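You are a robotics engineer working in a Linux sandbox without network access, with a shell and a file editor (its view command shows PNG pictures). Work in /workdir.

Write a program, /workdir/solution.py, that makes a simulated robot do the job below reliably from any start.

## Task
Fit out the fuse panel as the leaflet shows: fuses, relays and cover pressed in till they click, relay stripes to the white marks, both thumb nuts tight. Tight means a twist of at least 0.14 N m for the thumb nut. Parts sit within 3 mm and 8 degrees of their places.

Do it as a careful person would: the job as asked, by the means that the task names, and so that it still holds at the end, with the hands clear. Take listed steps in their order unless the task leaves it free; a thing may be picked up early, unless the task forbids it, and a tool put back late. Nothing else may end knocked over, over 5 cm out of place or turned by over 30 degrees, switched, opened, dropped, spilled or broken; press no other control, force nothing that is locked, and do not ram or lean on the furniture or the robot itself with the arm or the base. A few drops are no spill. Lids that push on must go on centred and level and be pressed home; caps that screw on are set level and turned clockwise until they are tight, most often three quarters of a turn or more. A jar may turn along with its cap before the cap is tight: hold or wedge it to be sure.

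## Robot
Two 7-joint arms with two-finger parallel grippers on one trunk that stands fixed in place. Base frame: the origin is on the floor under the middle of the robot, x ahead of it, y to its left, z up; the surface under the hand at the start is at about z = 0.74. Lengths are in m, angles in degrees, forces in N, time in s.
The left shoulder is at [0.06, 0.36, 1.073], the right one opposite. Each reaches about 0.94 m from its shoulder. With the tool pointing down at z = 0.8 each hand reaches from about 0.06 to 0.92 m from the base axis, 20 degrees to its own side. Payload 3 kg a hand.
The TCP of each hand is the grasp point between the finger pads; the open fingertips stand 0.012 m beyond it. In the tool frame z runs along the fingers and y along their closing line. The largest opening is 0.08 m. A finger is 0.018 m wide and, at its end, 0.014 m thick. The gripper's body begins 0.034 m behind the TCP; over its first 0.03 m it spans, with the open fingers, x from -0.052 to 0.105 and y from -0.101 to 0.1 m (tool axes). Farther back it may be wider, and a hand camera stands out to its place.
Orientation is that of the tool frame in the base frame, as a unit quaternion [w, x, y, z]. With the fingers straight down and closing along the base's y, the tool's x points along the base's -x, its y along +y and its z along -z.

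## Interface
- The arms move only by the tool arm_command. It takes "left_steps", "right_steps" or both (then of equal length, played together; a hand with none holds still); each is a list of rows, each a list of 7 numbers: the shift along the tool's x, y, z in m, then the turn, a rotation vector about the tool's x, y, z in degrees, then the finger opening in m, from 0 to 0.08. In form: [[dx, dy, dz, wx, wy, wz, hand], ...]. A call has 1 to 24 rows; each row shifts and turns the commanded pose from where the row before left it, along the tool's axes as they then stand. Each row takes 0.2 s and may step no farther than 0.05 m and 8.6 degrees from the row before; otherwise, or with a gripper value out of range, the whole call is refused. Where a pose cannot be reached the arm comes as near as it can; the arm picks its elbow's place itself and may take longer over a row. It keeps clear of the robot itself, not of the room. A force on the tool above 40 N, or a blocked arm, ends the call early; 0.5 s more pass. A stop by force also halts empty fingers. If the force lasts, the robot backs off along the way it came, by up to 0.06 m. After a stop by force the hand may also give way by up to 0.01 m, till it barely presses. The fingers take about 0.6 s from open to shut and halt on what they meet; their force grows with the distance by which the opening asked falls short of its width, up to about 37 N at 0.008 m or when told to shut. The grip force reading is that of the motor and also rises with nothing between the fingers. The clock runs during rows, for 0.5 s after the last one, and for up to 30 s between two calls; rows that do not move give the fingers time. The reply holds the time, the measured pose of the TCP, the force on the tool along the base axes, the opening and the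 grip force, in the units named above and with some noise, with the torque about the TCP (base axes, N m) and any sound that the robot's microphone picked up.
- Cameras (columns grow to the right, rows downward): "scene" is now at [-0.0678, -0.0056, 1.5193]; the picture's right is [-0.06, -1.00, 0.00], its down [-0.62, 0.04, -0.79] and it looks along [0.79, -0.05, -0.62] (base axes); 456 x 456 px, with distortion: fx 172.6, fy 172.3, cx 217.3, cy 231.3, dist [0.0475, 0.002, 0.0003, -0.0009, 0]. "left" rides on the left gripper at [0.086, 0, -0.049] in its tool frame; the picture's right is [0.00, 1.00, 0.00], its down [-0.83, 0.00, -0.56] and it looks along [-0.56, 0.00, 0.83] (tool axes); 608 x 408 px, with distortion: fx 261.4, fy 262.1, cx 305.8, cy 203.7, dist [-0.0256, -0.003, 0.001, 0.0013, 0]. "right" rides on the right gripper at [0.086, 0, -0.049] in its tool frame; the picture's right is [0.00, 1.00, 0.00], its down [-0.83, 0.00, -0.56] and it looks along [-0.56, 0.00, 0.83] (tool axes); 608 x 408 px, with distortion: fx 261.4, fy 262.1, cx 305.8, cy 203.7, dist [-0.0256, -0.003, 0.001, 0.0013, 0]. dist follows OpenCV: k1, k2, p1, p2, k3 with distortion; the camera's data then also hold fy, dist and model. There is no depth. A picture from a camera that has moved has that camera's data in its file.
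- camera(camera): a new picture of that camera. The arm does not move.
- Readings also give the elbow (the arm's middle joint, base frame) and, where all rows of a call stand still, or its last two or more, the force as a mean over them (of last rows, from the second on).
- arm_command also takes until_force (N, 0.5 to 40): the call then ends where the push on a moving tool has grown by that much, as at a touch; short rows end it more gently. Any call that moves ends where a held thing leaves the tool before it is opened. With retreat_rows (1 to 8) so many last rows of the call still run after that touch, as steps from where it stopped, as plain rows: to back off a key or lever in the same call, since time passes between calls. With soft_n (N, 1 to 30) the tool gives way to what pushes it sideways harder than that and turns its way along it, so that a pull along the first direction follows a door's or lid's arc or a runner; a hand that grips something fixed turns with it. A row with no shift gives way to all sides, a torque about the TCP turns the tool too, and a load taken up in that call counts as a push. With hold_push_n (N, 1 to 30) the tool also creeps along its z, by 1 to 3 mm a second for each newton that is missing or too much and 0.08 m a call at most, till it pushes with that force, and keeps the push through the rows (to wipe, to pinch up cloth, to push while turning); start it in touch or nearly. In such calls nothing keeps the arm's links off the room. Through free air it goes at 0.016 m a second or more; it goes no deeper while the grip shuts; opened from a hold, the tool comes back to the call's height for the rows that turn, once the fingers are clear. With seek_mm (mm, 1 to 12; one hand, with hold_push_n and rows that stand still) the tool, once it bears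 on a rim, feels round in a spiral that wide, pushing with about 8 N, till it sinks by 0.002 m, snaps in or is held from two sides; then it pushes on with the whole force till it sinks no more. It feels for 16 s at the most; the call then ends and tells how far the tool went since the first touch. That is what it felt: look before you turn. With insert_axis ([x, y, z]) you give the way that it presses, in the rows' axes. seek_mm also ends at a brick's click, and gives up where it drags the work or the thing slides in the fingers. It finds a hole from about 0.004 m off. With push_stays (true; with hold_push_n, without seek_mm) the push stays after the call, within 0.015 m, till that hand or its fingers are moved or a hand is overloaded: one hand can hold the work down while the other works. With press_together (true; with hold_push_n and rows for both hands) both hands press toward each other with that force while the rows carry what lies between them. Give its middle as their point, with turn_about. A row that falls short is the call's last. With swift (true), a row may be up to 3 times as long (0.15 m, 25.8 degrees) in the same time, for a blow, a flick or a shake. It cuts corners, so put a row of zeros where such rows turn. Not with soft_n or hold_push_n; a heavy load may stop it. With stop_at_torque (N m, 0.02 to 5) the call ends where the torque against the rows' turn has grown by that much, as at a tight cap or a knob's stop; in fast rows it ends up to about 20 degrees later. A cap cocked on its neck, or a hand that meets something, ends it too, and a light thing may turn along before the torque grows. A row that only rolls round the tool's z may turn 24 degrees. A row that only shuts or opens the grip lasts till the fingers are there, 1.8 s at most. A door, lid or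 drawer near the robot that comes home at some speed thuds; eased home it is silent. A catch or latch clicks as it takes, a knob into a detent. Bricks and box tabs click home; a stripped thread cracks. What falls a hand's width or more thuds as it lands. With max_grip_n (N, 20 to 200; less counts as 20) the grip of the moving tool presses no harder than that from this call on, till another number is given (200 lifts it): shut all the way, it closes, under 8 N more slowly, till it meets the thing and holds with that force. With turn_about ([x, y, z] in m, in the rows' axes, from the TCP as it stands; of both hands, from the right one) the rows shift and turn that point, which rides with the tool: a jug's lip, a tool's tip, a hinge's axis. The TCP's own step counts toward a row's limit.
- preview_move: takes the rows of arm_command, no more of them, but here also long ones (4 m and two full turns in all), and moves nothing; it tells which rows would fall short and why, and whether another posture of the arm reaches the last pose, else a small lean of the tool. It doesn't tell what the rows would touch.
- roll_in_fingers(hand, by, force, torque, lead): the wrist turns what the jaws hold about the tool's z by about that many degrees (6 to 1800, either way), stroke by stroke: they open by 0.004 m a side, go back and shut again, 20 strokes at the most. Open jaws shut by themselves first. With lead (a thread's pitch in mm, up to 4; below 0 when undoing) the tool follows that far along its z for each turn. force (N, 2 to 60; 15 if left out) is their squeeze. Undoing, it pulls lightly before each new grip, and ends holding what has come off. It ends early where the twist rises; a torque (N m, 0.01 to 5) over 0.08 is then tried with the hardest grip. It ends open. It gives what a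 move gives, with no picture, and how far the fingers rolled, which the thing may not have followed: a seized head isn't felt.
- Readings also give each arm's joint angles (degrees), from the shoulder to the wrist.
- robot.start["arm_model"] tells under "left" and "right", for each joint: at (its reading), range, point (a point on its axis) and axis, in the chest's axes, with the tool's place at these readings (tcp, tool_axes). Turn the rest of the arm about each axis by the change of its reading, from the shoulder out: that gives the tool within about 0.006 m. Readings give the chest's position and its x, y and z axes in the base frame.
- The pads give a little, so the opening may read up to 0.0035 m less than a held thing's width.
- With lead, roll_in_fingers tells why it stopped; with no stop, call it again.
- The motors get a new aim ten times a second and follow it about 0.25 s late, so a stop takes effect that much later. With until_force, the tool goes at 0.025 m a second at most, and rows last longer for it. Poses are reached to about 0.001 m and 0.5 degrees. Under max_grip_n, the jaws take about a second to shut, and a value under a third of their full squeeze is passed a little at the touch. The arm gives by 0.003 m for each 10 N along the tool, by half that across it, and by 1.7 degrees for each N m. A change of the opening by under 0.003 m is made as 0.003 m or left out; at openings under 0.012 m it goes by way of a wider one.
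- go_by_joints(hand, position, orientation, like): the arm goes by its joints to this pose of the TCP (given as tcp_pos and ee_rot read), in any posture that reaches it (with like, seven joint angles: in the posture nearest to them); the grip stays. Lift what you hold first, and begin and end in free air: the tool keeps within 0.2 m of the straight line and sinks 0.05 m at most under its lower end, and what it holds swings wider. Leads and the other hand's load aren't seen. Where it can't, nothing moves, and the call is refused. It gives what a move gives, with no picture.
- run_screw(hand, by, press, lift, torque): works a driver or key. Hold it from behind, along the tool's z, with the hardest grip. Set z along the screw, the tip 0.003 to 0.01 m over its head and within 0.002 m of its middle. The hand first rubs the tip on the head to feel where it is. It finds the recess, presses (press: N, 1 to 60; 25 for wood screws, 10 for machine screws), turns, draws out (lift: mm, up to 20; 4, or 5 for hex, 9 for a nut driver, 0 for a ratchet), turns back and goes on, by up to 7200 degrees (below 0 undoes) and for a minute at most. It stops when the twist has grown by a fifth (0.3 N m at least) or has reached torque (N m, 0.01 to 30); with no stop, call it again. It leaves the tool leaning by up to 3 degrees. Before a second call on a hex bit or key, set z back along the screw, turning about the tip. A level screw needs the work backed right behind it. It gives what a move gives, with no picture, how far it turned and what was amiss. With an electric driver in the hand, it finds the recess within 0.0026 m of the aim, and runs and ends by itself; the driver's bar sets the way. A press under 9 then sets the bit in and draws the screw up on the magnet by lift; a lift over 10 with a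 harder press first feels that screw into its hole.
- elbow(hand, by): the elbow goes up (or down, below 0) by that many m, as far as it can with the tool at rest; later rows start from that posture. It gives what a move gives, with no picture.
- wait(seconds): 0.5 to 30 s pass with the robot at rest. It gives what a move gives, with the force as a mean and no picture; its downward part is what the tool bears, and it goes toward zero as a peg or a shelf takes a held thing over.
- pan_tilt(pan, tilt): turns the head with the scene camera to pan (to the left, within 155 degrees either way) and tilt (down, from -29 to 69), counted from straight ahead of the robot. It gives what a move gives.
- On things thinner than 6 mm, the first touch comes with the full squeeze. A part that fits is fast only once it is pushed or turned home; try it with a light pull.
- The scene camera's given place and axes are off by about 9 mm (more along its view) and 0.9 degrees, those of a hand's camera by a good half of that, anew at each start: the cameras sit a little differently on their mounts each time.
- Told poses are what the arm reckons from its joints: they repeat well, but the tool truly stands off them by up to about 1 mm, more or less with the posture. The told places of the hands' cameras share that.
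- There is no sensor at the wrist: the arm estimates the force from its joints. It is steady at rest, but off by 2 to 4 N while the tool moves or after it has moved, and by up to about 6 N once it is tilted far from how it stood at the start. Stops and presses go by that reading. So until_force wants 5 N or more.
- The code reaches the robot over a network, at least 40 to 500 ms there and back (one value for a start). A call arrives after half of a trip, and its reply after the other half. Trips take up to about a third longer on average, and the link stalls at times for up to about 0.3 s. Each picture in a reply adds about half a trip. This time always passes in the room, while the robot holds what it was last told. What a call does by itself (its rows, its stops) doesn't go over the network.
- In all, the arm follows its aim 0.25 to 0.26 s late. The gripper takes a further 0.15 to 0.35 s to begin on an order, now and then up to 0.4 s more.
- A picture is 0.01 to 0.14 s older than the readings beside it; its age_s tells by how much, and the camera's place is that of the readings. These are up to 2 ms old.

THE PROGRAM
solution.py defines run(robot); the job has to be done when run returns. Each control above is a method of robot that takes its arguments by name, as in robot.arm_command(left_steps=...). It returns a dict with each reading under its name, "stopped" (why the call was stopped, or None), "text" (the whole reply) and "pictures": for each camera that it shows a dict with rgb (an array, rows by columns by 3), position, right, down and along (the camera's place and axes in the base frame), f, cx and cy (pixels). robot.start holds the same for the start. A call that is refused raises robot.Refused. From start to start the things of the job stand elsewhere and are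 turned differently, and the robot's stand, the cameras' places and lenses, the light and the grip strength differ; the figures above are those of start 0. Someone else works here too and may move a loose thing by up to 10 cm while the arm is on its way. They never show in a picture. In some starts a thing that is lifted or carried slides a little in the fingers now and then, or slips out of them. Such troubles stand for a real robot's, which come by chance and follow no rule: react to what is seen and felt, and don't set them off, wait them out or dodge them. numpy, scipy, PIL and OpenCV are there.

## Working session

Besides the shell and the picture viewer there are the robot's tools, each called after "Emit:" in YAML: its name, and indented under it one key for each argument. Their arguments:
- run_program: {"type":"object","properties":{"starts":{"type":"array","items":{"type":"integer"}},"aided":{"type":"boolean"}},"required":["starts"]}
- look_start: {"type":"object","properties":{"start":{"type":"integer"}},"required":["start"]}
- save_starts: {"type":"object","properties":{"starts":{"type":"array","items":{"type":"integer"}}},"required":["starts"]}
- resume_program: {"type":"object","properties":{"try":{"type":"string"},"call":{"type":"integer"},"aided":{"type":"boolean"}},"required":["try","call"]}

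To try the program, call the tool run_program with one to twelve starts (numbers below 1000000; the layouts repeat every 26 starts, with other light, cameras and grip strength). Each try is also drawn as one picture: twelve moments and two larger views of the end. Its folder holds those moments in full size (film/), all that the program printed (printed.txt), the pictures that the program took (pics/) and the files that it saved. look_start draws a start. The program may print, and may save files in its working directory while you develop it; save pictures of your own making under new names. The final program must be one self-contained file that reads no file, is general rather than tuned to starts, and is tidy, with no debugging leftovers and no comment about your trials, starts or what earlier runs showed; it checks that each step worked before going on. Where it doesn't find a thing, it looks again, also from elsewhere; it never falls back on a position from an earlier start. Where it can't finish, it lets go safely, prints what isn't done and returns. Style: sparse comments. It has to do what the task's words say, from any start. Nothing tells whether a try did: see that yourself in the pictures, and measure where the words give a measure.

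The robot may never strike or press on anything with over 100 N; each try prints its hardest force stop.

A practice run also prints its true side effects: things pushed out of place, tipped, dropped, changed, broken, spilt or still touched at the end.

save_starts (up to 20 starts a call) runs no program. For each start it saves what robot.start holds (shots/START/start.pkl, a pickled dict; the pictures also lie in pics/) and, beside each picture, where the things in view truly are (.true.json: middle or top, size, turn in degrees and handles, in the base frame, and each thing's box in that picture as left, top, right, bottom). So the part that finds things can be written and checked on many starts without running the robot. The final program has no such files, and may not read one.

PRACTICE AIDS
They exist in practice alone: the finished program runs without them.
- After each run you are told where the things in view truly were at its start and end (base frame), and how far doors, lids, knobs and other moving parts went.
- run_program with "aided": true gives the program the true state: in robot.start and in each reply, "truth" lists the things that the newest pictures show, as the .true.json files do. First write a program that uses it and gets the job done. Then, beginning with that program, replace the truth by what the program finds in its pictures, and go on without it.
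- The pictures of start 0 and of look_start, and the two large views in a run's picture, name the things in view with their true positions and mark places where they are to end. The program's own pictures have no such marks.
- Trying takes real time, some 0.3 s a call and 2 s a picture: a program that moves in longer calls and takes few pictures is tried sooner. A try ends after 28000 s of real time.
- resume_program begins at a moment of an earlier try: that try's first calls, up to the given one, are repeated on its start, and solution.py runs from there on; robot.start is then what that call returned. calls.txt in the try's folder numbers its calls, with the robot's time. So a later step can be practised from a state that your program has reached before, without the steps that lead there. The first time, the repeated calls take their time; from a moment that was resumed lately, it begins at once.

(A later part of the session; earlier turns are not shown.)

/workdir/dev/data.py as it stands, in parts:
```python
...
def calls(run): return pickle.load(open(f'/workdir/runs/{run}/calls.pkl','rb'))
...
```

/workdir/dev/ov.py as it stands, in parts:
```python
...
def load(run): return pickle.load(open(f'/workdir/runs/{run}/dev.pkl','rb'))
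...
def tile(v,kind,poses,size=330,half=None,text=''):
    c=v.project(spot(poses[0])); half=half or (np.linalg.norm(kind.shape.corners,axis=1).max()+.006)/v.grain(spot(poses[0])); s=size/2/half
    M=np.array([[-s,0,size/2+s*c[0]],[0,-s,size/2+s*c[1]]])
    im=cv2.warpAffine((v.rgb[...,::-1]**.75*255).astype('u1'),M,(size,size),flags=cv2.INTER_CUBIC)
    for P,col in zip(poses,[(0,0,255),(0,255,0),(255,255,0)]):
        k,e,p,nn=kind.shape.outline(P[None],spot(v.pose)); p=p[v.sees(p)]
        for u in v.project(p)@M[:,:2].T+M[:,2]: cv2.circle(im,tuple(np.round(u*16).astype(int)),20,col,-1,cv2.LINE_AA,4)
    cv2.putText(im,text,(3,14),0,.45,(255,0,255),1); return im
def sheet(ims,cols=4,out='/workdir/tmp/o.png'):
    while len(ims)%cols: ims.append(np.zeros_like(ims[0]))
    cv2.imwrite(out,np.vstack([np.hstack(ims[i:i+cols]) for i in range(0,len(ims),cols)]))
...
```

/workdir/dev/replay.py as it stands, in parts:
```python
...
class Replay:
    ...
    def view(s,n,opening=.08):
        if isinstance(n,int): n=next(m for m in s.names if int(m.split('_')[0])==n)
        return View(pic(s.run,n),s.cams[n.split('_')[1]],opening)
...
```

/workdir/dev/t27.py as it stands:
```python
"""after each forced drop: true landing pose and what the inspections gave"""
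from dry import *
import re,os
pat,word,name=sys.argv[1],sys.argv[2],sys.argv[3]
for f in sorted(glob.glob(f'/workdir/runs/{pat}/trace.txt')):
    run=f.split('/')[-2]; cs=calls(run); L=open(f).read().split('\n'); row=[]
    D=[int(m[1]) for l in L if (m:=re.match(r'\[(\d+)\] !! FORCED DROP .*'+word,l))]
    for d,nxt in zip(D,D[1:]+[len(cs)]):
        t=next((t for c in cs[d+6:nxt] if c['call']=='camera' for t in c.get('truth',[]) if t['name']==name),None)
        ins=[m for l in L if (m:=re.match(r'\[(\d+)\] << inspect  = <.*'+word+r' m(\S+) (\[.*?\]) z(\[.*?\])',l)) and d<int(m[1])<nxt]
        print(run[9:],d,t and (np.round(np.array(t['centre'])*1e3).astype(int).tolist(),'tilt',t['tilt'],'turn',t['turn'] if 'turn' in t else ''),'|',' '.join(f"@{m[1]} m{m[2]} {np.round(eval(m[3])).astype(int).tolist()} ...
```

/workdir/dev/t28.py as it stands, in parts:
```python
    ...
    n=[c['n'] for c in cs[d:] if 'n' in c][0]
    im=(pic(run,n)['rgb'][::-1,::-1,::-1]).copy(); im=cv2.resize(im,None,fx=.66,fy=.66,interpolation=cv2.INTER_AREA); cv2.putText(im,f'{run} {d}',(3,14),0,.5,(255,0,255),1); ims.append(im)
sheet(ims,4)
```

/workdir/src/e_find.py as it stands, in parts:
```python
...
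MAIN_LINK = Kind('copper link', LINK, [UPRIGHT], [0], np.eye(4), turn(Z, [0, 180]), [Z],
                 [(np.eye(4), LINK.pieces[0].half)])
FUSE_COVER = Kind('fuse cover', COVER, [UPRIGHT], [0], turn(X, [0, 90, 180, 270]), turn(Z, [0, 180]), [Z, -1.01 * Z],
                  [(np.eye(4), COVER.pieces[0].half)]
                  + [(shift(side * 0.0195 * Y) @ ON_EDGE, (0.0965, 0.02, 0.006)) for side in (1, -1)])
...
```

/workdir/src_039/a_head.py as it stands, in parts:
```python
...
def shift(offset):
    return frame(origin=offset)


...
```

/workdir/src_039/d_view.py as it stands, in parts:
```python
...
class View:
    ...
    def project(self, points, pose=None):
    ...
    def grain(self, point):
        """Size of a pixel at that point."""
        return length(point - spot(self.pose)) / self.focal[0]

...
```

Emit:
run_program:
  starts: [17,3,7,8,11,13,20,23]
  aided: true

```text
start 17: the program ran to its end; ended at 955 s after 498 calls; force stops 0; side effects: none; picture: runs/040_start17/film.png
truly, at the start (base frame, m): copper link middle [0.592, -0.203, 0.755], turned 1.0 degrees; green fuse middle [0.894, 0.304, 0.744], turned -157.0 degrees; yellow fuse middle [0.685, 0.229, 0.744], turned 118.0 degrees; orange fuse middle [0.452, 0.177, 0.744], turned -96.0 degrees; yellow fuse middle [0.616, 0.216, 0.745], turned 80.0 degrees; blue fuse middle [0.538, 0.073, 0.744], turned -103.0 degrees; green fuse middle [0.47, 0.073, 0.744], turned 123.0 degrees; red fuse middle [0.753, 0.196, 0.75], turned -44.0 degrees; yellow fuse middle [0.721, 0.481, 0.744], turned 77.0 degrees; black relay middle [0.543, -0.391, 0.753], turned -78.0 degrees; blue relay middle [0.459, -0.096, 0.753], turned -55.0 degrees; black relay middle [0.51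, -0.255, 0.753], turned 130.0 degrees; brown relay middle [0.742, -0.146, 0.753], turned -5.0 degrees; thumb nut middle [0.695, -0.443, 0.746], turned -168.0 degrees; thumb nut middle [0.426, -0.227, 0.746], turned -122.0 degrees; fuse cover middle [0.76, 0.34, 0.76], turned -90.0 degrees
truly, at the end (base frame, m): copper link middle [0.665, -0.067, 0.77], turned 90.0 degrees; green fuse middle [0.894, 0.304, 0.744], turned -157.0 degrees; yellow fuse middle [0.685, 0.229, 0.744], turned 118.0 degrees; orange fuse middle [0.631, 0.108, 0.778], turned 90.0 degrees; yellow fuse middle [0.616, 0.216, 0.745], turned 80.0 degrees; blue fuse middle [0.538, 0.073, 0.744], turned -103.0 degrees; green fuse middle [0.464, 0.077, 0.744], turned 120.0 degrees; red fuse middle [0.763, 0.204, 0.752], turned 1.0 degrees; yellow fuse middle [0.721, 0.481, 0.744], turned 77.0 degrees; black relay middle [0.543, -0.391, 0.753], turned -78.0 degrees; blue relay middle [0.456, -0.095, 0.753], turned -92.0 degrees; black relay middle [0.51, -0.255, 0.753], turned 130.0 degrees; brown relay middle [0.742, -0.146, 0.753], turned -5.0 degrees; thumb nut middle [0.695, -0.443, 0.746], turned -168.0 degrees; thumb nut middle [0.426, -0.227, 0.746], turned -122.0 degrees; fuse cover middle [0.479, -0.019, 0.775], turned 91.0 degrees
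Not done: fuse cover
EV Dl114; survey; lay_; Dc278; lay_; survey; survey; survey

start 3: the program ran to its end; ended at 575 s after 286 calls; force stops 0; side effects: none; picture: runs/040_start3/film.png
truly, at the start (base frame, m): copper link middle [0.6, -0.242, 0.755], turned 1.0 degrees; green fuse middle [0.738, 0.211, 0.744], turned -70.0 degrees; yellow fuse middle [0.509, 0.191, 0.744], turned -31.0 degrees; orange fuse middle [0.573, 0.299, 0.745], turned 180.0 degrees; yellow fuse middle [0.721, 0.477, 0.744], turned 81.0 degrees; blue fuse middle [0.484, 0.04, 0.744], turned -120.0 degrees; green fuse middle [0.562, 0.006, 0.744], turned 45.0 degrees; red fuse middle [0.658, 0.16, 0.744], turned -131.0 degrees; yellow fuse middle [0.519, 0.268, 0.744], turned -128.0 degrees; black relay middle [0.758, -0.022, 0.753], turned -13.0 degrees; blue relay middle [0.526, -0.065, 0.753], turned 176.0 degrees; black relay middle [0.416, -0.195, 0.753], turned -13.0 degrees; brown relay middle [0.452, -0.088, 0.753], turned -136.0 degrees; thumb nut middle [0.786, -0.201, 0.746], turned -168.0 degrees; thumb nut middle [0.496, -0.256, 0.746], turned -63.0 degrees; fuse cover middle [0.811, 0.295, 0.76], turned -95.0 degrees
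truly, at the end (base frame, m): copper link middle [0.689, -0.266, 0.745], turned 90.0 degrees; green fuse middle [0.738, 0.211, 0.744], turned -70.0 degrees; yellow fuse middle [0.509, 0.191, 0.744], turned -31.0 degrees; orange fuse middle [0.631, 0.058, 0.779], turned 90.0 degrees; yellow fuse middle [0.721, 0.477, 0.744], turned 81.0 degrees; blue fuse middle [0.484, 0.04, 0.744], turned -120.0 degrees; green fuse middle [0.562, 0.006, 0.744], turned 45.0 degrees; red fuse middle [0.658, 0.16, 0.744], turned -131.0 degrees; yellow fuse middle [0.519, 0.268, 0.744], turned -128.0 degrees; black relay middle [0.758, -0.022, 0.753], turned -13.0 degrees; blue relay middle [0.526, -0.065, 0.753], turned 176.0 degrees; black relay middle [0.416, -0.195, 0.753], turned -13.0 degrees; brown relay middle [0.452, -0.088, 0.753], turned -136.0 degrees; thumb nut middle [0.786, -0.201, 0.746], turned -168.0 degrees; thumb nut middle [0.496, -0.256, 0.746], turned -63.0 degrees; fuse cover middle [0.811, 0.295, 0.76], turned -95.0 degrees
Not done: main link, fuse cover
EV Dl108; survey; survey; survey

start 7: the program ran to its end; ended at 1003 s after 552 calls; force stops 1, the hardest at 40 N; side effects: none; picture: runs/040_start7/film.png
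truly, at the start (base frame, m): copper link middle [0.577, -0.276, 0.755], turned 3.0 degrees; green fuse middle [0.827, 0.072, 0.744], turned -108.0 degrees; yellow fuse middle [0.751, 0.156, 0.744], turned -2.0 degrees; orange fuse middle [0.656, 0.173, 0.746], turned -78.0 degrees; yellow fuse middle [0.488, 0.224, 0.744], turned 71.0 degrees; blue fuse middle [0.542, 0.038, 0.744], turned -103.0 degrees; green fuse middle [0.424, 0.066, 0.744], turned 110.0 degrees; red fuse middle [0.777, 0.389, 0.744], turned 131.0 degrees; yellow fuse middle [0.788, -0.024, 0.75], turned -5.0 degrees; black relay middle [0.801, -0.152, 0.753], turned -54.0 degrees; blue relay middle [0.846, -0.267, 0.753], turned -132.0 degrees; black relay middle [0.471, -0.072, 0.753], turned -171.0 degrees; brown relay middle [0.702, -0.381, 0.753], turned -94.0 degrees; thumb nut middle [0.541, -0.381, 0.746], turned 30.0 degrees; thumb nut middle [0.504, -0.026, 0.746], turned -172.0 degrees; fuse cover middle [0.93, 0.301, 0.76], turned -169.0 degrees
truly, at the end (base frame, m): copper link middle [0.666, -0.116, 0.77], turned 90.0 degrees; green fuse middle [0.827, 0.072, 0.744], turned -108.0 degrees; yellow fuse middle [0.751, 0.156, 0.744], turned -2.0 degrees; orange fuse middle [0.631, 0.058, 0.778], turned -90.0 degrees; yellow fuse middle [0.488, 0.224, 0.744], turned 71.0 degrees; blue fuse middle [0.542, 0.038, 0.744], turned -103.0 degrees; green fuse middle [0.421, 0.072, 0.744], turned 112.0 degrees; red fuse middle [0.777, 0.389, 0.744], turned 131.0 degrees; yellow fuse middle [0.788, -0.024, 0.75], turned -5.0 degrees; black relay middle [0.801, -0.152, 0.753], turned -54.0 degrees; blue relay middle [0.846, -0.267, 0.753], turned -132.0 degrees; black relay middle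 [0.444, -0.036, 0.753], turned -161.0 degrees; brown relay middle [0.702, -0.381, 0.753], turned -94.0 degrees; thumb nut middle [0.541, -0.381, 0.746], turned 30.0 degrees; thumb nut middle [0.503, -0.027, 0.746], turned -176.0 degrees; fuse cover middle [0.63, 0.025, 0.781], turned -90.0 degrees
The panel is fitted out.
EV lay_; Dl132; main link@167 pick: it slipped out of the fingers; lay_; lay_; Dc299; Dc348; Dc382; lay_; lay_; Dc499

start 8: the program ran to its end; ended at 1280 s after 769 calls; force stops 0; side effects: none; picture: runs/040_start8/film.png
truly, at the start (base frame, m): copper link middle [0.577, -0.283, 0.755], turned -29.0 degrees; green fuse middle [0.577, 0.402, 0.744], turned 116.0 degrees; yellow fuse middle [0.649, 0.111, 0.744], turned 61.0 degrees; orange fuse middle [0.503, -0.092, 0.744], turned 153.0 degrees; yellow fuse middle [0.778, 0.306, 0.744], turned 101.0 degrees; blue fuse middle [0.534, -0.033, 0.744], turned -66.0 degrees; green fuse middle [0.706, 0.352, 0.744], turned 180.0 degrees; red fuse middle [0.818, 0.11, 0.744], turned 74.0 degrees; yellow fuse middle [0.534, 0.106, 0.744], turned 144.0 degrees; black relay middle [0.494, -0.401, 0.753], turned -142.0 degrees; blue relay middle [0.506, -0.165, 0.753], turned -1.0 degrees; black relay middle [0.813, -0.242, 0.753], turned 153.0 degrees; brown relay middle [0.657, -0.544, 0.753], turned 107.0 degrees; thumb nut middle [0.75, -0.431, 0.746], turned -83.0 degrees; thumb nut middle [0.804, -0.193, 0.746], turned 67.0 degrees; fuse cover middle [0.87, 0.197, 0.76], turned -2.0 degrees
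truly, at the end (base frame, m): copper link middle [0.709, -0.347, 0.745], turned 179.0 degrees; green fuse middle [0.577, 0.402, 0.744], turned 116.0 degrees; yellow fuse middle [0.649, 0.111, 0.744], turned 61.0 degrees; orange fuse middle [0.631, 0.008, 0.779], turned -90.0 degrees; yellow fuse middle [0.778, 0.306, 0.744], turned 101.0 degrees; blue fuse middle [0.534, -0.033, 0.744], turned -66.0 degrees; green fuse middle [0.706, 0.352, 0.744], turned 180.0 degrees; red fuse middle [0.818, 0.11, 0.744], turned 74.0 degrees; yellow fuse middle [0.534, 0.106, 0.744], turned 144.0 degrees; black relay middle [0.494, -0.401, 0.753], turned -142.0 degrees; blue relay middle [0.506, -0.165, 0.753], turned -1.0 degrees; black relay middle [0.813, -0.242, 0.753], turned 153.0 degrees; brown relay middle [0.657, -0.544, 0.753], turned 107.0 degrees; thumb nut middle [0.75, -0.431, 0.746], turned -83.0 degrees; thumb nut middle [0.804, -0.193, 0.746], turned 67.0 degrees; fuse cover middle [0.87, 0.197, 0.76], turned -2.0 degrees
Not done: main link, fuse cover
EV Dl109; main link@138 pick: it has moved; main link@158 pick: it has moved; main link@184 pick: the jaws missed it; main link@216 pick: the jaws missed it; main link@248 pick: the jaws missed it; main link@280 pick: the jaws missed it; main link@306 pick: it has moved; main link@332 pick: the jaws missed it; main link@364 pick: the jaws missed it; drag; drag; main link@449 pick: the fingers met something on their way down; main link@478 pick: the fingers met something on their way down; main link@507 pick: the fingers met something on their way down; main link@536 pick: the fingers met something on their way down; main link@565 pick: the fingers met something on their way down; main link@594

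start 11: the program ran to its end; ended at 982 s after 517 calls; force stops 0; side effects: none; picture: runs/040_start11/film.png
truly, at the start (base frame, m): copper link middle [0.483, -0.113, 0.755], turned -9.0 degrees; green fuse middle [0.538, 0.095, 0.744], turned 52.0 degrees; yellow fuse middle [0.728, 0.257, 0.744], turned 167.0 degrees; orange fuse middle [0.666, 0.209, 0.744], turned -78.0 degrees; yellow fuse middle [0.842, 0.23, 0.744], turned 176.0 degrees; blue fuse middle [0.423, 0.37, 0.744], turned 141.0 degrees; green fuse middle [0.505, 0.159, 0.744], turned -136.0 degrees; red fuse middle [0.532, 0.333, 0.744], turned -31.0 degrees; yellow fuse middle [0.823, 0.329, 0.744], turned -140.0 degrees; black relay middle [0.59, -0.17, 0.753], turned 68.0 degrees; blue relay middle [0.798, -0.352, 0.753], turned 108.0 degrees; black relay middle [0.576, -0.32, 0.753], turned -78.0 degrees; brown relay middle [0.789, -0.054, 0.753], turned -70.0 degrees; thumb nut middle [0.486, 0.043, 0.746], turned 161.0 degrees; thumb nut middle [0.771, -0.125, 0.746], turned 60.0 degrees; fuse cover middle [0.598, 0.502, 0.76], turned -177.0 degrees
truly, at the end (base frame, m): copper link middle [0.665, -0.066, 0.77], turned -90.0 degrees; green fuse middle [0.534, 0.083, 0.744], turned 56.0 degrees; yellow fuse middle [0.729, 0.257, 0.744], turned 168.0 degrees; orange fuse middle [0.631, 0.108, 0.778], turned 90.0 degrees; yellow fuse middle [0.842, 0.23, 0.744], turned 176.0 degrees; blue fuse middle [0.423, 0.37, 0.744], turned 141.0 degrees; green fuse middle [0.552, 0.114, 0.744], turned -38.0 degrees; red fuse middle [0.518, 0.344, 0.744], turned -28.0 degrees; yellow fuse middle [0.823, 0.329, 0.744], turned -140.0 degrees; black relay middle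 [0.59, -0.17, 0.753], turned 68.0 degrees; blue relay middle [0.798, -0.352, 0.753], turned 108.0 degrees; black relay middle [0.576, -0.32, 0.753], turned -78.0 degrees; brown relay middle [0.789, -0.054, 0.753], turned -70.0 degrees; thumb nut middle [0.486, 0.043, 0.746], turned 161.0 degrees; thumb nut middle [0.771, -0.125, 0.746], turned 60.0 degrees; fuse cover middle [0.63, 0.075, 0.781], turned -90.0 degrees
The panel is fitted out.
EV Dl111; drag; drag; fuse cover@221 pick: it has moved; Dc252; fuse cover@285 lay_down: no free way for the arm; lay_; lay_; Dc363; Dc411; Dc446

start 13: the program ran to its end; ended at 990 s after 593 calls; force stops 0; side effects: none; picture: runs/040_start13/film.png
truly, at the start (base frame, m): copper link middle [0.486, -0.152, 0.755], turned 16.0 degrees; green fuse middle [0.814, 0.124, 0.744], turned -92.0 degrees; yellow fuse middle [0.769, 0.188, 0.744], turned 33.0 degrees; orange fuse middle [0.628, 0.178, 0.744], turned -137.0 degrees; yellow fuse middle [0.441, 0.264, 0.744], turned 169.0 degrees; blue fuse middle [0.442, 0.339, 0.744], turned 167.0 degrees; green fuse middle [0.804, 0.254, 0.744], turned 169.0 degrees; red fuse middle [0.832, 0.171, 0.744], turned -27.0 degrees; yellow fuse middle [0.794, 0.024, 0.748], turned -5.0 degrees; black relay middle [0.812, -0.102, 0.753], turned -20.0 degrees; blue relay middle [0.592, -0.213, 0.753], turned -105.0 degrees; black relay middle [0.501, -0.416, 0.753], turned -43.0 degrees; brown relay middle [0.802, -0.06, 0.758], turned 81.0 degrees; thumb nut middle [0.79, -0.154, 0.746], turned 90.0 degrees; thumb nut middle [0.695, -0.179, 0.746], turned 35.0 degrees; fuse cover middle [0.871, 0.393, 0.76], turned 110.0 degrees
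truly, at the end (base frame, m): copper link middle [0.665, -0.118, 0.77], turned 90.0 degrees; green fuse middle [0.814, 0.124, 0.744], turned -92.0 degrees; yellow fuse middle [0.769, 0.188, 0.744], turned 33.0 degrees; orange fuse middle [0.631, 0.058, 0.778], turned 90.0 degrees; yellow fuse middle [0.441, 0.264, 0.744], turned 169.0 degrees; blue fuse middle [0.442, 0.339, 0.744], turned 167.0 degrees; green fuse middle [0.804, 0.254, 0.744], turned 169.0 degrees; red fuse middle [0.832, 0.171, 0.744], turned -27.0 degrees; yellow fuse middle [0.815, 0.016, 0.744], turned -14.0 degrees; black relay middle [0.812, -0.102, 0.753], turned -20.0 degrees; blue relay middle [0.592, -0.213, 0.753], turned -105.0 degrees; black relay middle [0.501, -0.416, 0.753], turned -43.0 degrees; brown relay middle [0.802, -0.06, 0.758], turned 81.0 degrees; thumb nut middle [0.79, -0.154, 0.746], turned 90.0 degrees; thumb nut middle [0.695, -0.179, 0.746], turned 35.0 degrees; fuse cover middle [0.788, 0.01, 0.776], turned 58.0 degrees
Not done: fuse cover
EV drag; Dl126; drag; lay_; Dc250; lay_; Dc332; fuse cover@369 hand_over: it slipped out of the fingers; Dc414; survey; survey; survey

start 20: the program ran to its end; ended at 925 s after 595 calls; force stops 0; side effects: none; picture: runs/040_start20/film.png
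truly, at the start (base frame, m): copper link middle [0.486, -0.25, 0.755], turned -30.0 degrees; green fuse middle [0.602, 0.384, 0.744], turned -41.0 degrees; yellow fuse middle [0.765, 0.012, 0.748], turned 102.0 degrees; orange fuse middle [0.552, 0.106, 0.744], turned 136.0 degrees; yellow fuse middle [0.511, -0.079, 0.744], turned -153.0 degrees; blue fuse middle [0.689, 0.374, 0.744], turned 158.0 degrees; green fuse middle [0.517, -0.018, 0.744], turned -16.0 degrees; red fuse middle [0.827, 0.121, 0.744], turned -114.0 degrees; yellow fuse middle [0.499, 0.045, 0.744], turned 2.0 degrees; black relay middle [0.481, -0.139, 0.753], turned -147.0 degrees; blue relay middle [0.573, -0.236, 0.753], turned -98.0 degrees; black relay middle [0.573, -0.293, 0.753], turned 96.0 degrees; brown relay middle [0.822, -0.275, 0.753], turned -30.0 degrees; thumb nut middle [0.82, -0.149, 0.746], turned 52.0 degrees; thumb nut middle [0.74, -0.469, 0.746], turned 43.0 degrees; fuse cover middle [0.831, 0.298, 0.76], turned 60.0 degrees
truly, at the end (base frame, m): copper link middle [0.665, -0.166, 0.77], turned -90.0 degrees; green fuse middle [0.602, 0.384, 0.744], turned -41.0 degrees; yellow fuse middle [0.765, 0.016, 0.748], turned 106.0 degrees; orange fuse middle [0.631, 0.008, 0.778], turned 90.0 degrees; yellow fuse middle [0.511, -0.079, 0.744], turned -153.0 degrees; blue fuse middle [0.689, 0.374, 0.744], turned 158.0 degrees; green fuse middle [0.517, -0.018, 0.744], turned -16.0 degrees; red fuse middle [0.827, 0.121, 0.744], turned -114.0 degrees; yellow fuse middle [0.498, 0.045, 0.744], turned 2.0 degrees; black relay middle [0.481, -0.139, 0.753], turned -151.0 degrees; blue relay middle [0.573, -0.236, 0.753], turned -98.0 degrees; black relay middle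 [0.573, -0.293, 0.753], turned 96.0 degrees; brown relay middle [0.822, -0.275, 0.753], turned -30.0 degrees; thumb nut middle [0.82, -0.149, 0.746], turned 52.0 degrees; thumb nut middle [0.74, -0.469, 0.746], turned 43.0 degrees; fuse cover middle [0.63, -0.025, 0.781], turned -90.0 degrees
The panel is fitted out.
EV Dl108; survey; lay_; Dc273; Dc307; Dc358; Dc406; fuse cover@533 press_in: it did not go onto its seat; lay_

start 23: the program ran to its end; ended at 1096 s after 576 calls; force stops 0; side effects: none; picture: runs/040_start23/film.png
truly, at the start (base frame, m): copper link middle [0.444, -0.146, 0.755], turned 15.0 degrees; green fuse middle [0.511, 0.095, 0.744], turned -10.0 degrees; yellow fuse middle [0.436, 0.37, 0.744], turned -134.0 degrees; orange fuse middle [0.623, 0.213, 0.745], turned 80.0 degrees; yellow fuse middle [0.791, 0.232, 0.744], turned -180.0 degrees; blue fuse middle [0.545, 0.23, 0.744], turned 137.0 degrees; green fuse middle [0.515, 0.362, 0.744], turned 47.0 degrees; red fuse middle [0.842, 0.32, 0.744], turned -34.0 degrees; yellow fuse middle [0.799, 0.138, 0.748], turned 9.0 degrees; black relay middle [0.792, -0.281, 0.753], turned 174.0 degrees; blue relay middle [0.764, -0.084, 0.753], turned 5.0 degrees; black relay middle [0.791, -0.185, 0.753], turned -105.0 degrees; brown relay middle [0.759, 0.064, 0.757], turned -161.0 degrees; thumb nut middle [0.668, -0.372, 0.746], turned 105.0 degrees; thumb nut middle [0.81, -0.015, 0.746], turned 171.0 degrees; fuse cover middle [0.759, 0.359, 0.76], turned -89.0 degrees
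truly, at the end (base frame, m): copper link middle [0.664, -0.067, 0.77], turned -90.0 degrees; green fuse middle [0.251, 0.012, 0.744], turned 0.0 degrees; yellow fuse middle [0.436, 0.37, 0.744], turned -134.0 degrees; yellow fuse middle [0.798, 0.227, 0.744], turned 177.0 degrees; blue fuse middle [0.483, 0.342, 0.744], turned -2.0 degrees; green fuse middle [0.515, 0.362, 0.744], turned 47.0 degrees; yellow fuse middle [0.799, 0.138, 0.748], turned 9.0 degrees; black relay middle [0.792, -0.281, 0.753], turned 174.0 degrees; blue relay middle [0.764, -0.084, 0.753], turned 5.0 degrees; black relay middle [0.791, -0.185, 0.753], turned -105.0 degrees; brown relay middle [0.759, 0.064, 0.757], turned -161.0 degrees; thumb nut middle [0.668, -0.372, 0.746], turned 105.0 degrees; thumb nut middle [0.81, -0.015, 0.746], turned 171.0 degrees; fuse cover middle [0.63, 0.075, 0.781], turned 90.0 degrees; fuse holder middle [0.645, 0.336, 0.749], turned -90.0 degrees; link rest middle [0.444, -0.146, 0.747], turned -75.0 degrees
The panel is fitted out.
EV Dl112; drag; lay_; Dc238; lay_; fuse cover@326 press_in: the hand met something on its way; lay_; Dc379; Dc429; fuse cover@465 hand_over: it slipped out of the fingers; lay_
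```

```bash
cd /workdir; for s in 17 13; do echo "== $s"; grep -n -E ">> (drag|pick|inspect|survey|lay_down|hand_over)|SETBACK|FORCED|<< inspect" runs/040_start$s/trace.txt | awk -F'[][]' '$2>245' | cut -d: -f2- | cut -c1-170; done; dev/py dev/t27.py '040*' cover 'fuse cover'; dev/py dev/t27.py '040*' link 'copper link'
```

```text
== 17
[252] >> inspect <fuse cover m1.14 [760.1, 339.7, 759.5] z[-0.0, 0.0, -1.0] x[-0.0, -1.0, -0.0] w0.0>
[260] << inspect  = <fuse cover m1.37 [760.2, 339.3, 759.4] z[-0.0, -0.0, -1.0] x[0.0, -1.0, 0.0] w0.0>
[266] >> pick <fuse cover m1.37 [760.2, 339.3, 759.4] z[-0.0, -0.0, -1.0] x[0.0, -1.0, 0.0] w0.0> G(s3.8 left T([760.2, 361.3, 767.5] yaw-90 tilt0) open60 <fuse cover m0.
[278] !! FORCED DROP fuse cover [0.715 0.226 0.879]
[281] !! SETBACK in press_in left fuse cover : it slipped out of the fingers
[282] >> inspect <fuse cover m0.00 [718.2, 247.3, 767.7] z[-0.0, -0.0, -1.0] x[0.14, 0.99, -0.0] w0.0>
[295] << inspect  = <fuse cover m1.08 [745.8, 227.4, 772.6] z[-0.9, -0.11, -0.41] x[-0.11, 0.99, -0.04] w0.0>
[301] >> pick <fuse cover m1.08 [745.8, 227.4, 772.6] z[-0.9, -0.11, -0.41] x[-0.11, 0.99, -0.04] w0.0> G(s0.5 left T([735.8, 247.3, 793.3] yaw-78 tilt7) open57 <fuse cov
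[311] >> lay_down left
[318] >> inspect <fuse cover m0.65 [476.0, -23.1, 780.3] z[-0.53, 0.06, -0.84] x[0.13, 0.99, -0.01] w0.0>
[326] >> survey 
[380] >> survey 
[423] >> survey 
== 13
[250] !! FORCED DROP fuse cover [0.821 0.353 0.862]
[253] !! SETBACK in press_in left fuse cover : it slipped out of the fingers
[254] >> inspect <fuse cover m0.00 [801.5, 359.9, 767.8] z[0.16, -0.06, -0.98] x[-0.93, 0.33, -0.17] w0.0>
[267] << inspect  = <fuse cover m1.47 [816.1, 403.1, 762.7] z[-0.1, -1.0, 0.0] x[1.0, -0.1, -0.0] w0.0>
[273] >> pick <fuse cover m1.47 [816.1, 403.1, 762.7] z[-0.1, -1.0, 0.0] x[1.0, -0.1, -0.0] w0.0> G(s0.5 left T([794.2, 405.3, 784.3] yaw-6 tilt0) open54 <fuse cover m0.0
[283] >> lay_down left
[291] >> inspect <fuse cover m0.65 [436.6, 7.9, 771.1] z[-0.66, 0.39, 0.64] x[-0.5, -0.86, -0.0] w0.0>
[298] << inspect  = <fuse cover m1.43 [454.1, 0.3, 759.7] z[0.0, 0.0, 1.0] x[-0.46, -0.89, 0.0] w0.0>
[305] >> pick <fuse cover m1.43 [454.1, 0.3, 759.7] z[0.0, 0.0, 1.0] x[-0.46, -0.89, 0.0] w0.0> G(s3.8 right T([443.9, -19.2, 767.8] yaw62 tilt0) open60 <fuse cover m0.00
[316] >> hand_over right
[332] !! FORCED DROP fuse cover [0.622 0.032 0.861]
[335] !! SETBACK in press_in left fuse cover : it slipped out of the fingers
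[336] >> inspect <fuse cover m0.00 [627.6, 11.8, 785.8] z[-0.0, -0.01, -1.0] x[-0.3, 0.95, -0.01] w0.0>
[351] << inspect  = <fuse cover m1.53 [533.7, -20.6, 769.4] z[-0.15, 0.0, 0.99] x[0.45, -0.89, 0.07] w0.0>
[358] >> pick <fuse cover m1.53 [533.7, -20.6, 769.4] z[-0.15, 0.0, 0.99] x[0.45, -0.89, 0.07] w0.0> G(s3.6 left T([523.6, -1.0, 786.9] yaw-63 tilt0) open65 <fuse cover m
[368] >> hand_over left
[369] !! SETBACK in hand_over left : it slipped out of the fingers
[370] >> inspect <fuse cover m0.00 [500.7, 1.3, 767.8] z[-0.09, 0.26, 0.96] x[0.34, -0.9, 0.27] w0.0>
[383] << inspect  = <fuse cover m1.34 [501.0, -4.1, 760.0] z[0.0, 0.0, 1.0] x[0.32, -0.95, -0.0] w0.0>
[389] >> pick <fuse cover m1.34 [501.0, -4.1, 760.0] z[0.0, 0.0, 1.0] x[0.32, -0.95, -0.0] w0.0> G(s3.8 left T([493.9, 16.7, 768.0] yaw-71 tilt0) open60 <fuse cover m0.00
[399] >> hand_over left
[414] !! FORCED DROP fuse cover [0.66  0.097 0.876]
[417] !! SETBACK in press_in right fuse cover : it slipped out of the fingers
[418] >> inspect <fuse cover m0.00 [647.6, 79.7, 785.8] z[-0.0, -0.0, -1.0] x[-0.57, -0.82, 0.0] w0.0>
[425] >> survey 
[485] >> survey 
[539] >> survey 
11 252 ([632, 233, 767], 'tilt', 86, 'turn', '') | @269 m1.15 [632, 234, 767] t87 @300 m1.06 [403, 201, 763] t90 3
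11 363 ([480, -10, 957], 'tilt', 94, 'turn', '') | @380 m1.43 [519, 254, 760] t180 1
11 411 ([529, 99, 770], 'tilt', 8, 'turn', '') | @428 m1.18 [529, 98, 771] t8 1
11 446 ([664, 266, 778], 'tilt', 0, 'turn', '') | @463 m1.16 [663, 267, 778] t0 1
13 250 ([815, 404, 763], 'tilt', 90, 'turn', '') | @267 m1.47 [816, 403, 763] t90 @298 m1.43 [454, 0, 760] t180 2
13 332 ([534, -22, 770], 'tilt', 171, 'turn', '') | @351 m1.53 [534, -21, 769] t172 @383 m1.34 [501, -4, 760] t180 2
13 414 ([788, 10, 776], 'tilt', 168, 'turn', '') |  0
17 278 ([745, 228, 773], 'tilt', 65, 'turn', '') | @295 m1.08 [746, 227, 773] t66 1
20 273 ([758, 244, 762], 'tilt', 2, 'turn', '') | @290 m1.25 [758, 244, 762] t0 1
20 307 ([627, 129, 764], 'tilt', 180, 'turn', '') | @324 m0.69 [627, 129, 764] t180 1
20 358 ([743, 124, 776], 'tilt', 178, 'turn', '') | @375 m0.80 [744, 124, 775] t180 1
20 406 ([788, -101, 765], 'tilt', 164, 'turn', '') | @423 m0.93 [788, -100, 765] t166 @547 m0.96 [463, -22, 764] t11 2
23 238 ([717, 225, 767], 'tilt', 90, 'turn', '') | @255 m1.47 [717, 224, 766] t91 @295 m1.29 [446, 62, 760] t180 3
23 379 ([631, 240, 775], 'tilt', 170, 'turn', '') | @396 m1.01 [632, 239, 774] t172 1
23 429 ([284, 47, 763], 'tilt', 90, 'turn', '') | @446 m0.97 [607, 227, 760] t180 @481 m1.38 [284, 49, 763] t90 3
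7 299 ([496, -144, 760], 'tilt', 180, 'turn', '') | @316 m1.11 [496, -143, 760] t180 1
7 348 ([463, -91, 766], 'tilt', 18, 'turn', '') | @365 m1.14 [463, -91, 766] t18 1
7 382 ([511, 4, 773], 'tilt', 90, 'turn', '') | @399 m1.42 [511, 5, 774] t92 @436 m1.66 [395, -182, 763] t90 3
7 499 ([424, -159, 760], 'tilt', 0, 'turn', '') | @516 m1.25 [424, -158, 760] t0 1
11 111 ([705, -216, 745], 'tilt', 0, 'turn', '') | @128 m0.79 [698, -223, 764] t49 @150 m0.43 [710, -214, 750] t90 3
13 126 ([696, -262, 745], 'tilt', 0, 'turn', '') | @143 m1.34 [696, -260, 745] t0 @165 m1.55 [697, -305, 745] t0 3
17 114 ([717, -216, 745], 'tilt', 0, 'turn', '') | @191 m1.37 [716, -216, 746] t8 @221 m0.75 [482, -16, 741] t0 2
20 108 ([679, -315, 745], 'tilt', 0, 'turn', '') | @186 m1.18 [679, -314, 746] t0 @217 m1.57 [452, 14, 741] t0 2
23 112 ([698, -216, 745], 'tilt', 0, 'turn', '') | @129 m1.28 [697, -214, 746] t11 @151 m1.52 [731, -215, 745] t0 3
3 108 ([689, -266, 745], 'tilt', 0, 'turn', '') |  0
7 132 ([714, -265, 745], 'tilt', 0, 'turn', '') | @149 m1.47 [716, -266, 745] t0 @181 m1.50 [716, -267, 745] t0 3
8 109 ([694, -324, 745], 'tilt', 0, 'turn', '') | @126 m0.59 [693, -331, 765] t38 @146 m0.47 [693, -336, 762] t39 17
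```

```bash
cd /workdir; cat > dev/t34.py <<'E'
from dry import *
ims=[]
for run,d,k,p in (('17',318,FUSE_COVER,[.479,-.019,.775]),('13',418,FUSE_COVER,[.788,.01,.776]),('3',112,MAIN_LINK,[.689,-.266,.745]),('8',113,MAIN_LINK,[.694,-.324,.745]),('11',115,MAIN_LINK,[.705,-.216,.745]),('17',118,MAIN_LINK,[.717,-.216,.745])):
    run='040_start'+run; S,V=load(run); cs=calls(run)
    for n in [c['n'] for c in cs[d:] if 'n' in c][:2]:
        ims.append(tile(view(run,n,S),k,[shift(p)][:1],size=400,text=f'{run} {d}',half=None) if 0 else None)
        v=view(run,n,S); c=v.project(np.array(p)); half=(.13 if k is FUSE_COVER else .07)/v.grain(np.array(p)); s=200/half
        im=cv2.warpAffine((v.rgb[...,::-1]**.75*255).astype('u1'),np.array([[-s,0,200+s*c[0]],[0,-s,200+s*c[1]]]),(400,400),flags=cv2.INTER_CUBIC); cv2.putText(im,f'{run} {d}',(3,14),0,.5,(255,0,255),1); ims[-1]=im
sheet(ims,4)
E
dev/py dev/t34.py; sed -n '/^\[358\] >> pick/,/^\[370\] >> inspect/p' runs/040_start13/trace.txt | cut -c1-260; sed -n '/^\[45[0-9]\] >> pick/,/^\[46[6-9]\] >> inspect/p' runs/040_start23/trace.txt | cut -c1-260
```

```text
[358] >> pick <fuse cover m1.53 [533.7, -20.6, 769.4] z[-0.15, 0.0, 0.99] x[0.45, -0.89, 0.07] w0.0> G(s3.6 left T([523.6, -1.0, 786.9] yaw-63 tilt0) open65 <fuse cover m0.00 [-22.0, 0.0, 17.5] z[0.07, -0.0, -1.0] x[-1.0, -0.0, -0.07] w45.0>)
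[359]   go_by_ l 0   t 637.4 [0.5238, -0.0015, 0.8315] F [2.3, -0.3, -0.3] Mz 0.11 w 0.0 q [31, 28, 6, 119, -6, 34, -21] like [32, 28, 6, 119, -5, 33, -21] 
[360]   arm_co l 1 0.06462722683201058  t 639.0 [0.5237, -0.0011, 0.8319] F [2.5, -0.7, -0.4] Mz 0.07 w 0.0649 q [31, 28, 6, 119, -5, 34, -21]  
[361]   arm_co l 1 0.06462722683201058  t 639.8 [0.5237, -0.0011, 0.8319] F [2.2, -0.6, -0.5] Mz 0.09 w 0.0649 q [31, 28, 6, 119, -5, 34, -21]  
[362]   picture 52 left
[362] << follow <fuse cover m1.53 [533.7, -20.6, 769.4] z[-0.15, 0.0, 0.99] x[0.45, -0.89, 0.07] w0.0> 0.0000 = <fuse cover m1.03 [533.9, -22.8, 769.7] z[-0.13, 0.0, 0.99] x[0.45, -0.89, 0.06] w0.0>
[363]   arm_co l 1 0.06462722683201058 {'until_force': 15} t 641.3 [0.5236, -0.0029, 0.812] F [1.7, 1.0, 0.8] Mz 0.06 w 0.0649 q [32, 31, 6, 118, -6, 32, -20]  
[364]   arm_co l 7 0.06462722683201058 {'until_force': 8} t 643.3 [0.5241, -0.0037, 0.7874] F [2.2, 1.0, 1.6] Mz 0.06 w 0.0649 q [32, 34, 6, 117, -6, 29, -20]  
[365]   arm_co l 1 0.06462722683201058  t 644.0 [0.5233, -0.0037, 0.7876] F [3.5, 1.4, 1.2] Mz -0.01 w 0.0649 q [32, 34, 6, 118, -7, 29, -20]  
[366]   arm_co l 1 0.0 {'max_grip_n': 200} t 645.9 [0.5233, -0.0036, 0.7876] F [3.7, 1.4, 1.2] Mz -0.02 w 0.0457 q [32, 34, 6, 118, -7, 29, -20]  
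[367]   arm_co l 4 0.0 {'until_force': 25} t 647.2 [0.5238, -0.004, 0.8012] F [1.2, 1.8, -0.4] Mz 0.08 w 0.0457 q [32, 32, 6, 118, -7, 30, -20]  
[368]   arm_co l 2 0.0  t 648.2 [0.5231, -0.0028, 0.8412] F [1.3, 0.2, -0.5] Mz -0.06 w 0.0457 q [31, 27, 7, 119, -6, 34, -21]  
[368] << pick  = left
[368] >> hand_over left
[369]   go_by_ l 0   t 650.1 [0.492, 0.0247, 0.8303] F [2.1, 1.2, 1.2] Mz 0.12 w 0.0106 q [31, 22, 7, 134, 15, 15, -46] like [17, 19, 6, 136, 108, 73, -156] stopped (left hand): the held thing left the tool; the commanded pose is now the measured one
[369] !! SETBACK in hand_over left : it slipped out of the fingers
[369] >> stand_down 
[370]   go_by_ l 0   t 652.4 [0.42, 0.4205, 1.0202] F [2.9, -0.1, 2.1] Mz 0.11 w 0.0 q [-5, -29, -5, 155, -3, 54, -7] like [-5, -29, -4, 155, -2, 53, -7] 
[370] >> fit fuse cover
[370] >> inspect <fuse cover m0.00 [500.7, 1.3, 767.8] z[-0.09, 0.26, 0.96] x[0.34, -0.9, 0.27] w0.0>
[452] >> pick <fuse cover m0.97 [607.2, 227.4, 759.8] z[0.0, 0.0, 1.0] x[1.0, 0.03, -0.0] w0.0> G(s3.8 left T([585.2, 226.9, 773.9] yaw2 tilt0) open60 <fuse cover m0.00 [-22.0, 0.0, 14.1] z[-0.0, -0.0, -1.0] x[-1.0, -0.0, 0.0] w45.0>)
[453]   go_by_ l 0   t 873.8 [0.5852, 0.2271, 0.8194] F [-1.3, 2.7, 0.4] Mz -0.01 w 0.0 q [14, 24, 1, 129, 0, 27, 16] like [14, 24, 0, 129, 0, 28, 16] 
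[454]   arm_co l 1 0.059900000000000106  t 875.4 [0.5852, 0.2273, 0.8193] F [-1.4, 2.7, 0.6] Mz -0.01 w 0.0594 q [14, 24, 1, 129, 0, 27, 15]  
[455]   arm_co l 1 0.059900000000000106  t 876.3 [0.5851, 0.2272, 0.8193] F [-1.5, 2.5, 0.7] Mz -0.01 w 0.0594 q [14, 24, 1, 129, 0, 27, 15]  
[456]   picture 65 left
[456] << follow <fuse cover m0.97 [607.2, 227.4, 759.8] z[0.0, 0.0, 1.0] x[1.0, 0.03, -0.0] w0.0> 0.0000 = <fuse cover m0.78 [606.4, 227.5, 760.1] z[0.0, 0.01, 1.0] x[1.0, 0.03, -0.0] w0.0>
[457]   arm_co l 1 0.059900000000000106 {'until_force': 15} t 878.2 [0.5846, 0.2268, 0.7989] F [-1.1, 1.0, 2.1] Mz 0.16 w 0.0594 q [14, 27, 0, 128, -1, 25, 17]  
[458]   arm_co l 7 0.059900000000000106 {'until_force': 8} t 880.4 [0.5844, 0.2269, 0.7743] F [-2.0, 1.2, -0.3] Mz 0.06 w 0.0594 q [14, 30, 0, 127, 0, 23, 16]  
[459]   arm_co l 1 0.059900000000000106  t 881.3 [0.5845, 0.227, 0.7744] F [-1.9, 1.9, -0.8] Mz 0.08 w 0.0594 q [14, 30, 1, 127, 0, 23, 16]  
[460]   arm_co l 1 0.0 {'max_grip_n': 200} t 883.2 [0.5844, 0.227, 0.7742] F [-1.8, 2.4, -0.4] Mz 0.09 w 0.0454 q [14, 30, 0, 127, 0, 22, 16]  
[461]   arm_co l 4 0.0 {'until_force': 25} t 884.7 [0.5846, 0.2271, 0.7883] F [-1.0, 2.3, -0.9] Mz -0.21 w 0.0454 q [14, 28, 0, 128, 0, 24, 16]  
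[462]   arm_co l 2 0.0  t 885.9 [0.5842, 0.2274, 0.8279] F [-1.9, 1.7, -1.3] Mz -0.05 w 0.0454 q [14, 22, 0, 129, 0, 28, 16]  
[462] << pick  = left
[462] >> hand_over left
[463]   arm_co l 2 0.0  t 887.2 [0.5838, 0.2274, 0.8799] F [-1.9, 1.6, -0.3] Mz -0.02 w 0.0454 q [14, 16, 1, 129, 0, 35, 16]  
[464]   go_by_ l 0   t 889.5 [0.4201, 0.4202, 1.0201] F [-1.1, 0.8, 0.3] Mz -0.08 w 0.0454 q [-5, -29, -4, 155, -2, 54, -8] like [-5, -29, -4, 155, -2, 53, -7] 
[465]   go_by_ l 0   t 893.0 [0.4415, 0.2078, 0.9615] F [-2.4, 0.2, -0.3] Mz 0.12 w 0.0143 q [15, -18, 4, 161, 78, 29, -115] like [17, 19, 6, 136, 108, 75, -157] heard: thud | stopped (left hand): the held thing left the tool; the commanded pose is now the mea
[465] !! SETBACK in hand_over left : it slipped out of the fingers
[465] >> stand_down 
[466]   go_by_ l 0   t 896.4 [0.4196, 0.4204, 1.0204] F [-1.4, 1.5, 0.5] Mz -0.07 w 0.0 q [-5, -29, -4, 156, -3, 53, -7] like [-5, -29, -4, 155, -2, 53, -7] 
[466] >> fit fuse cover
[466] >> inspect <fuse cover m0.00 [452.4, 184.2, 767.9] z[-0.27, 0.58, 0.76] x[0.32, -0.69, 0.64] w0.0>
```

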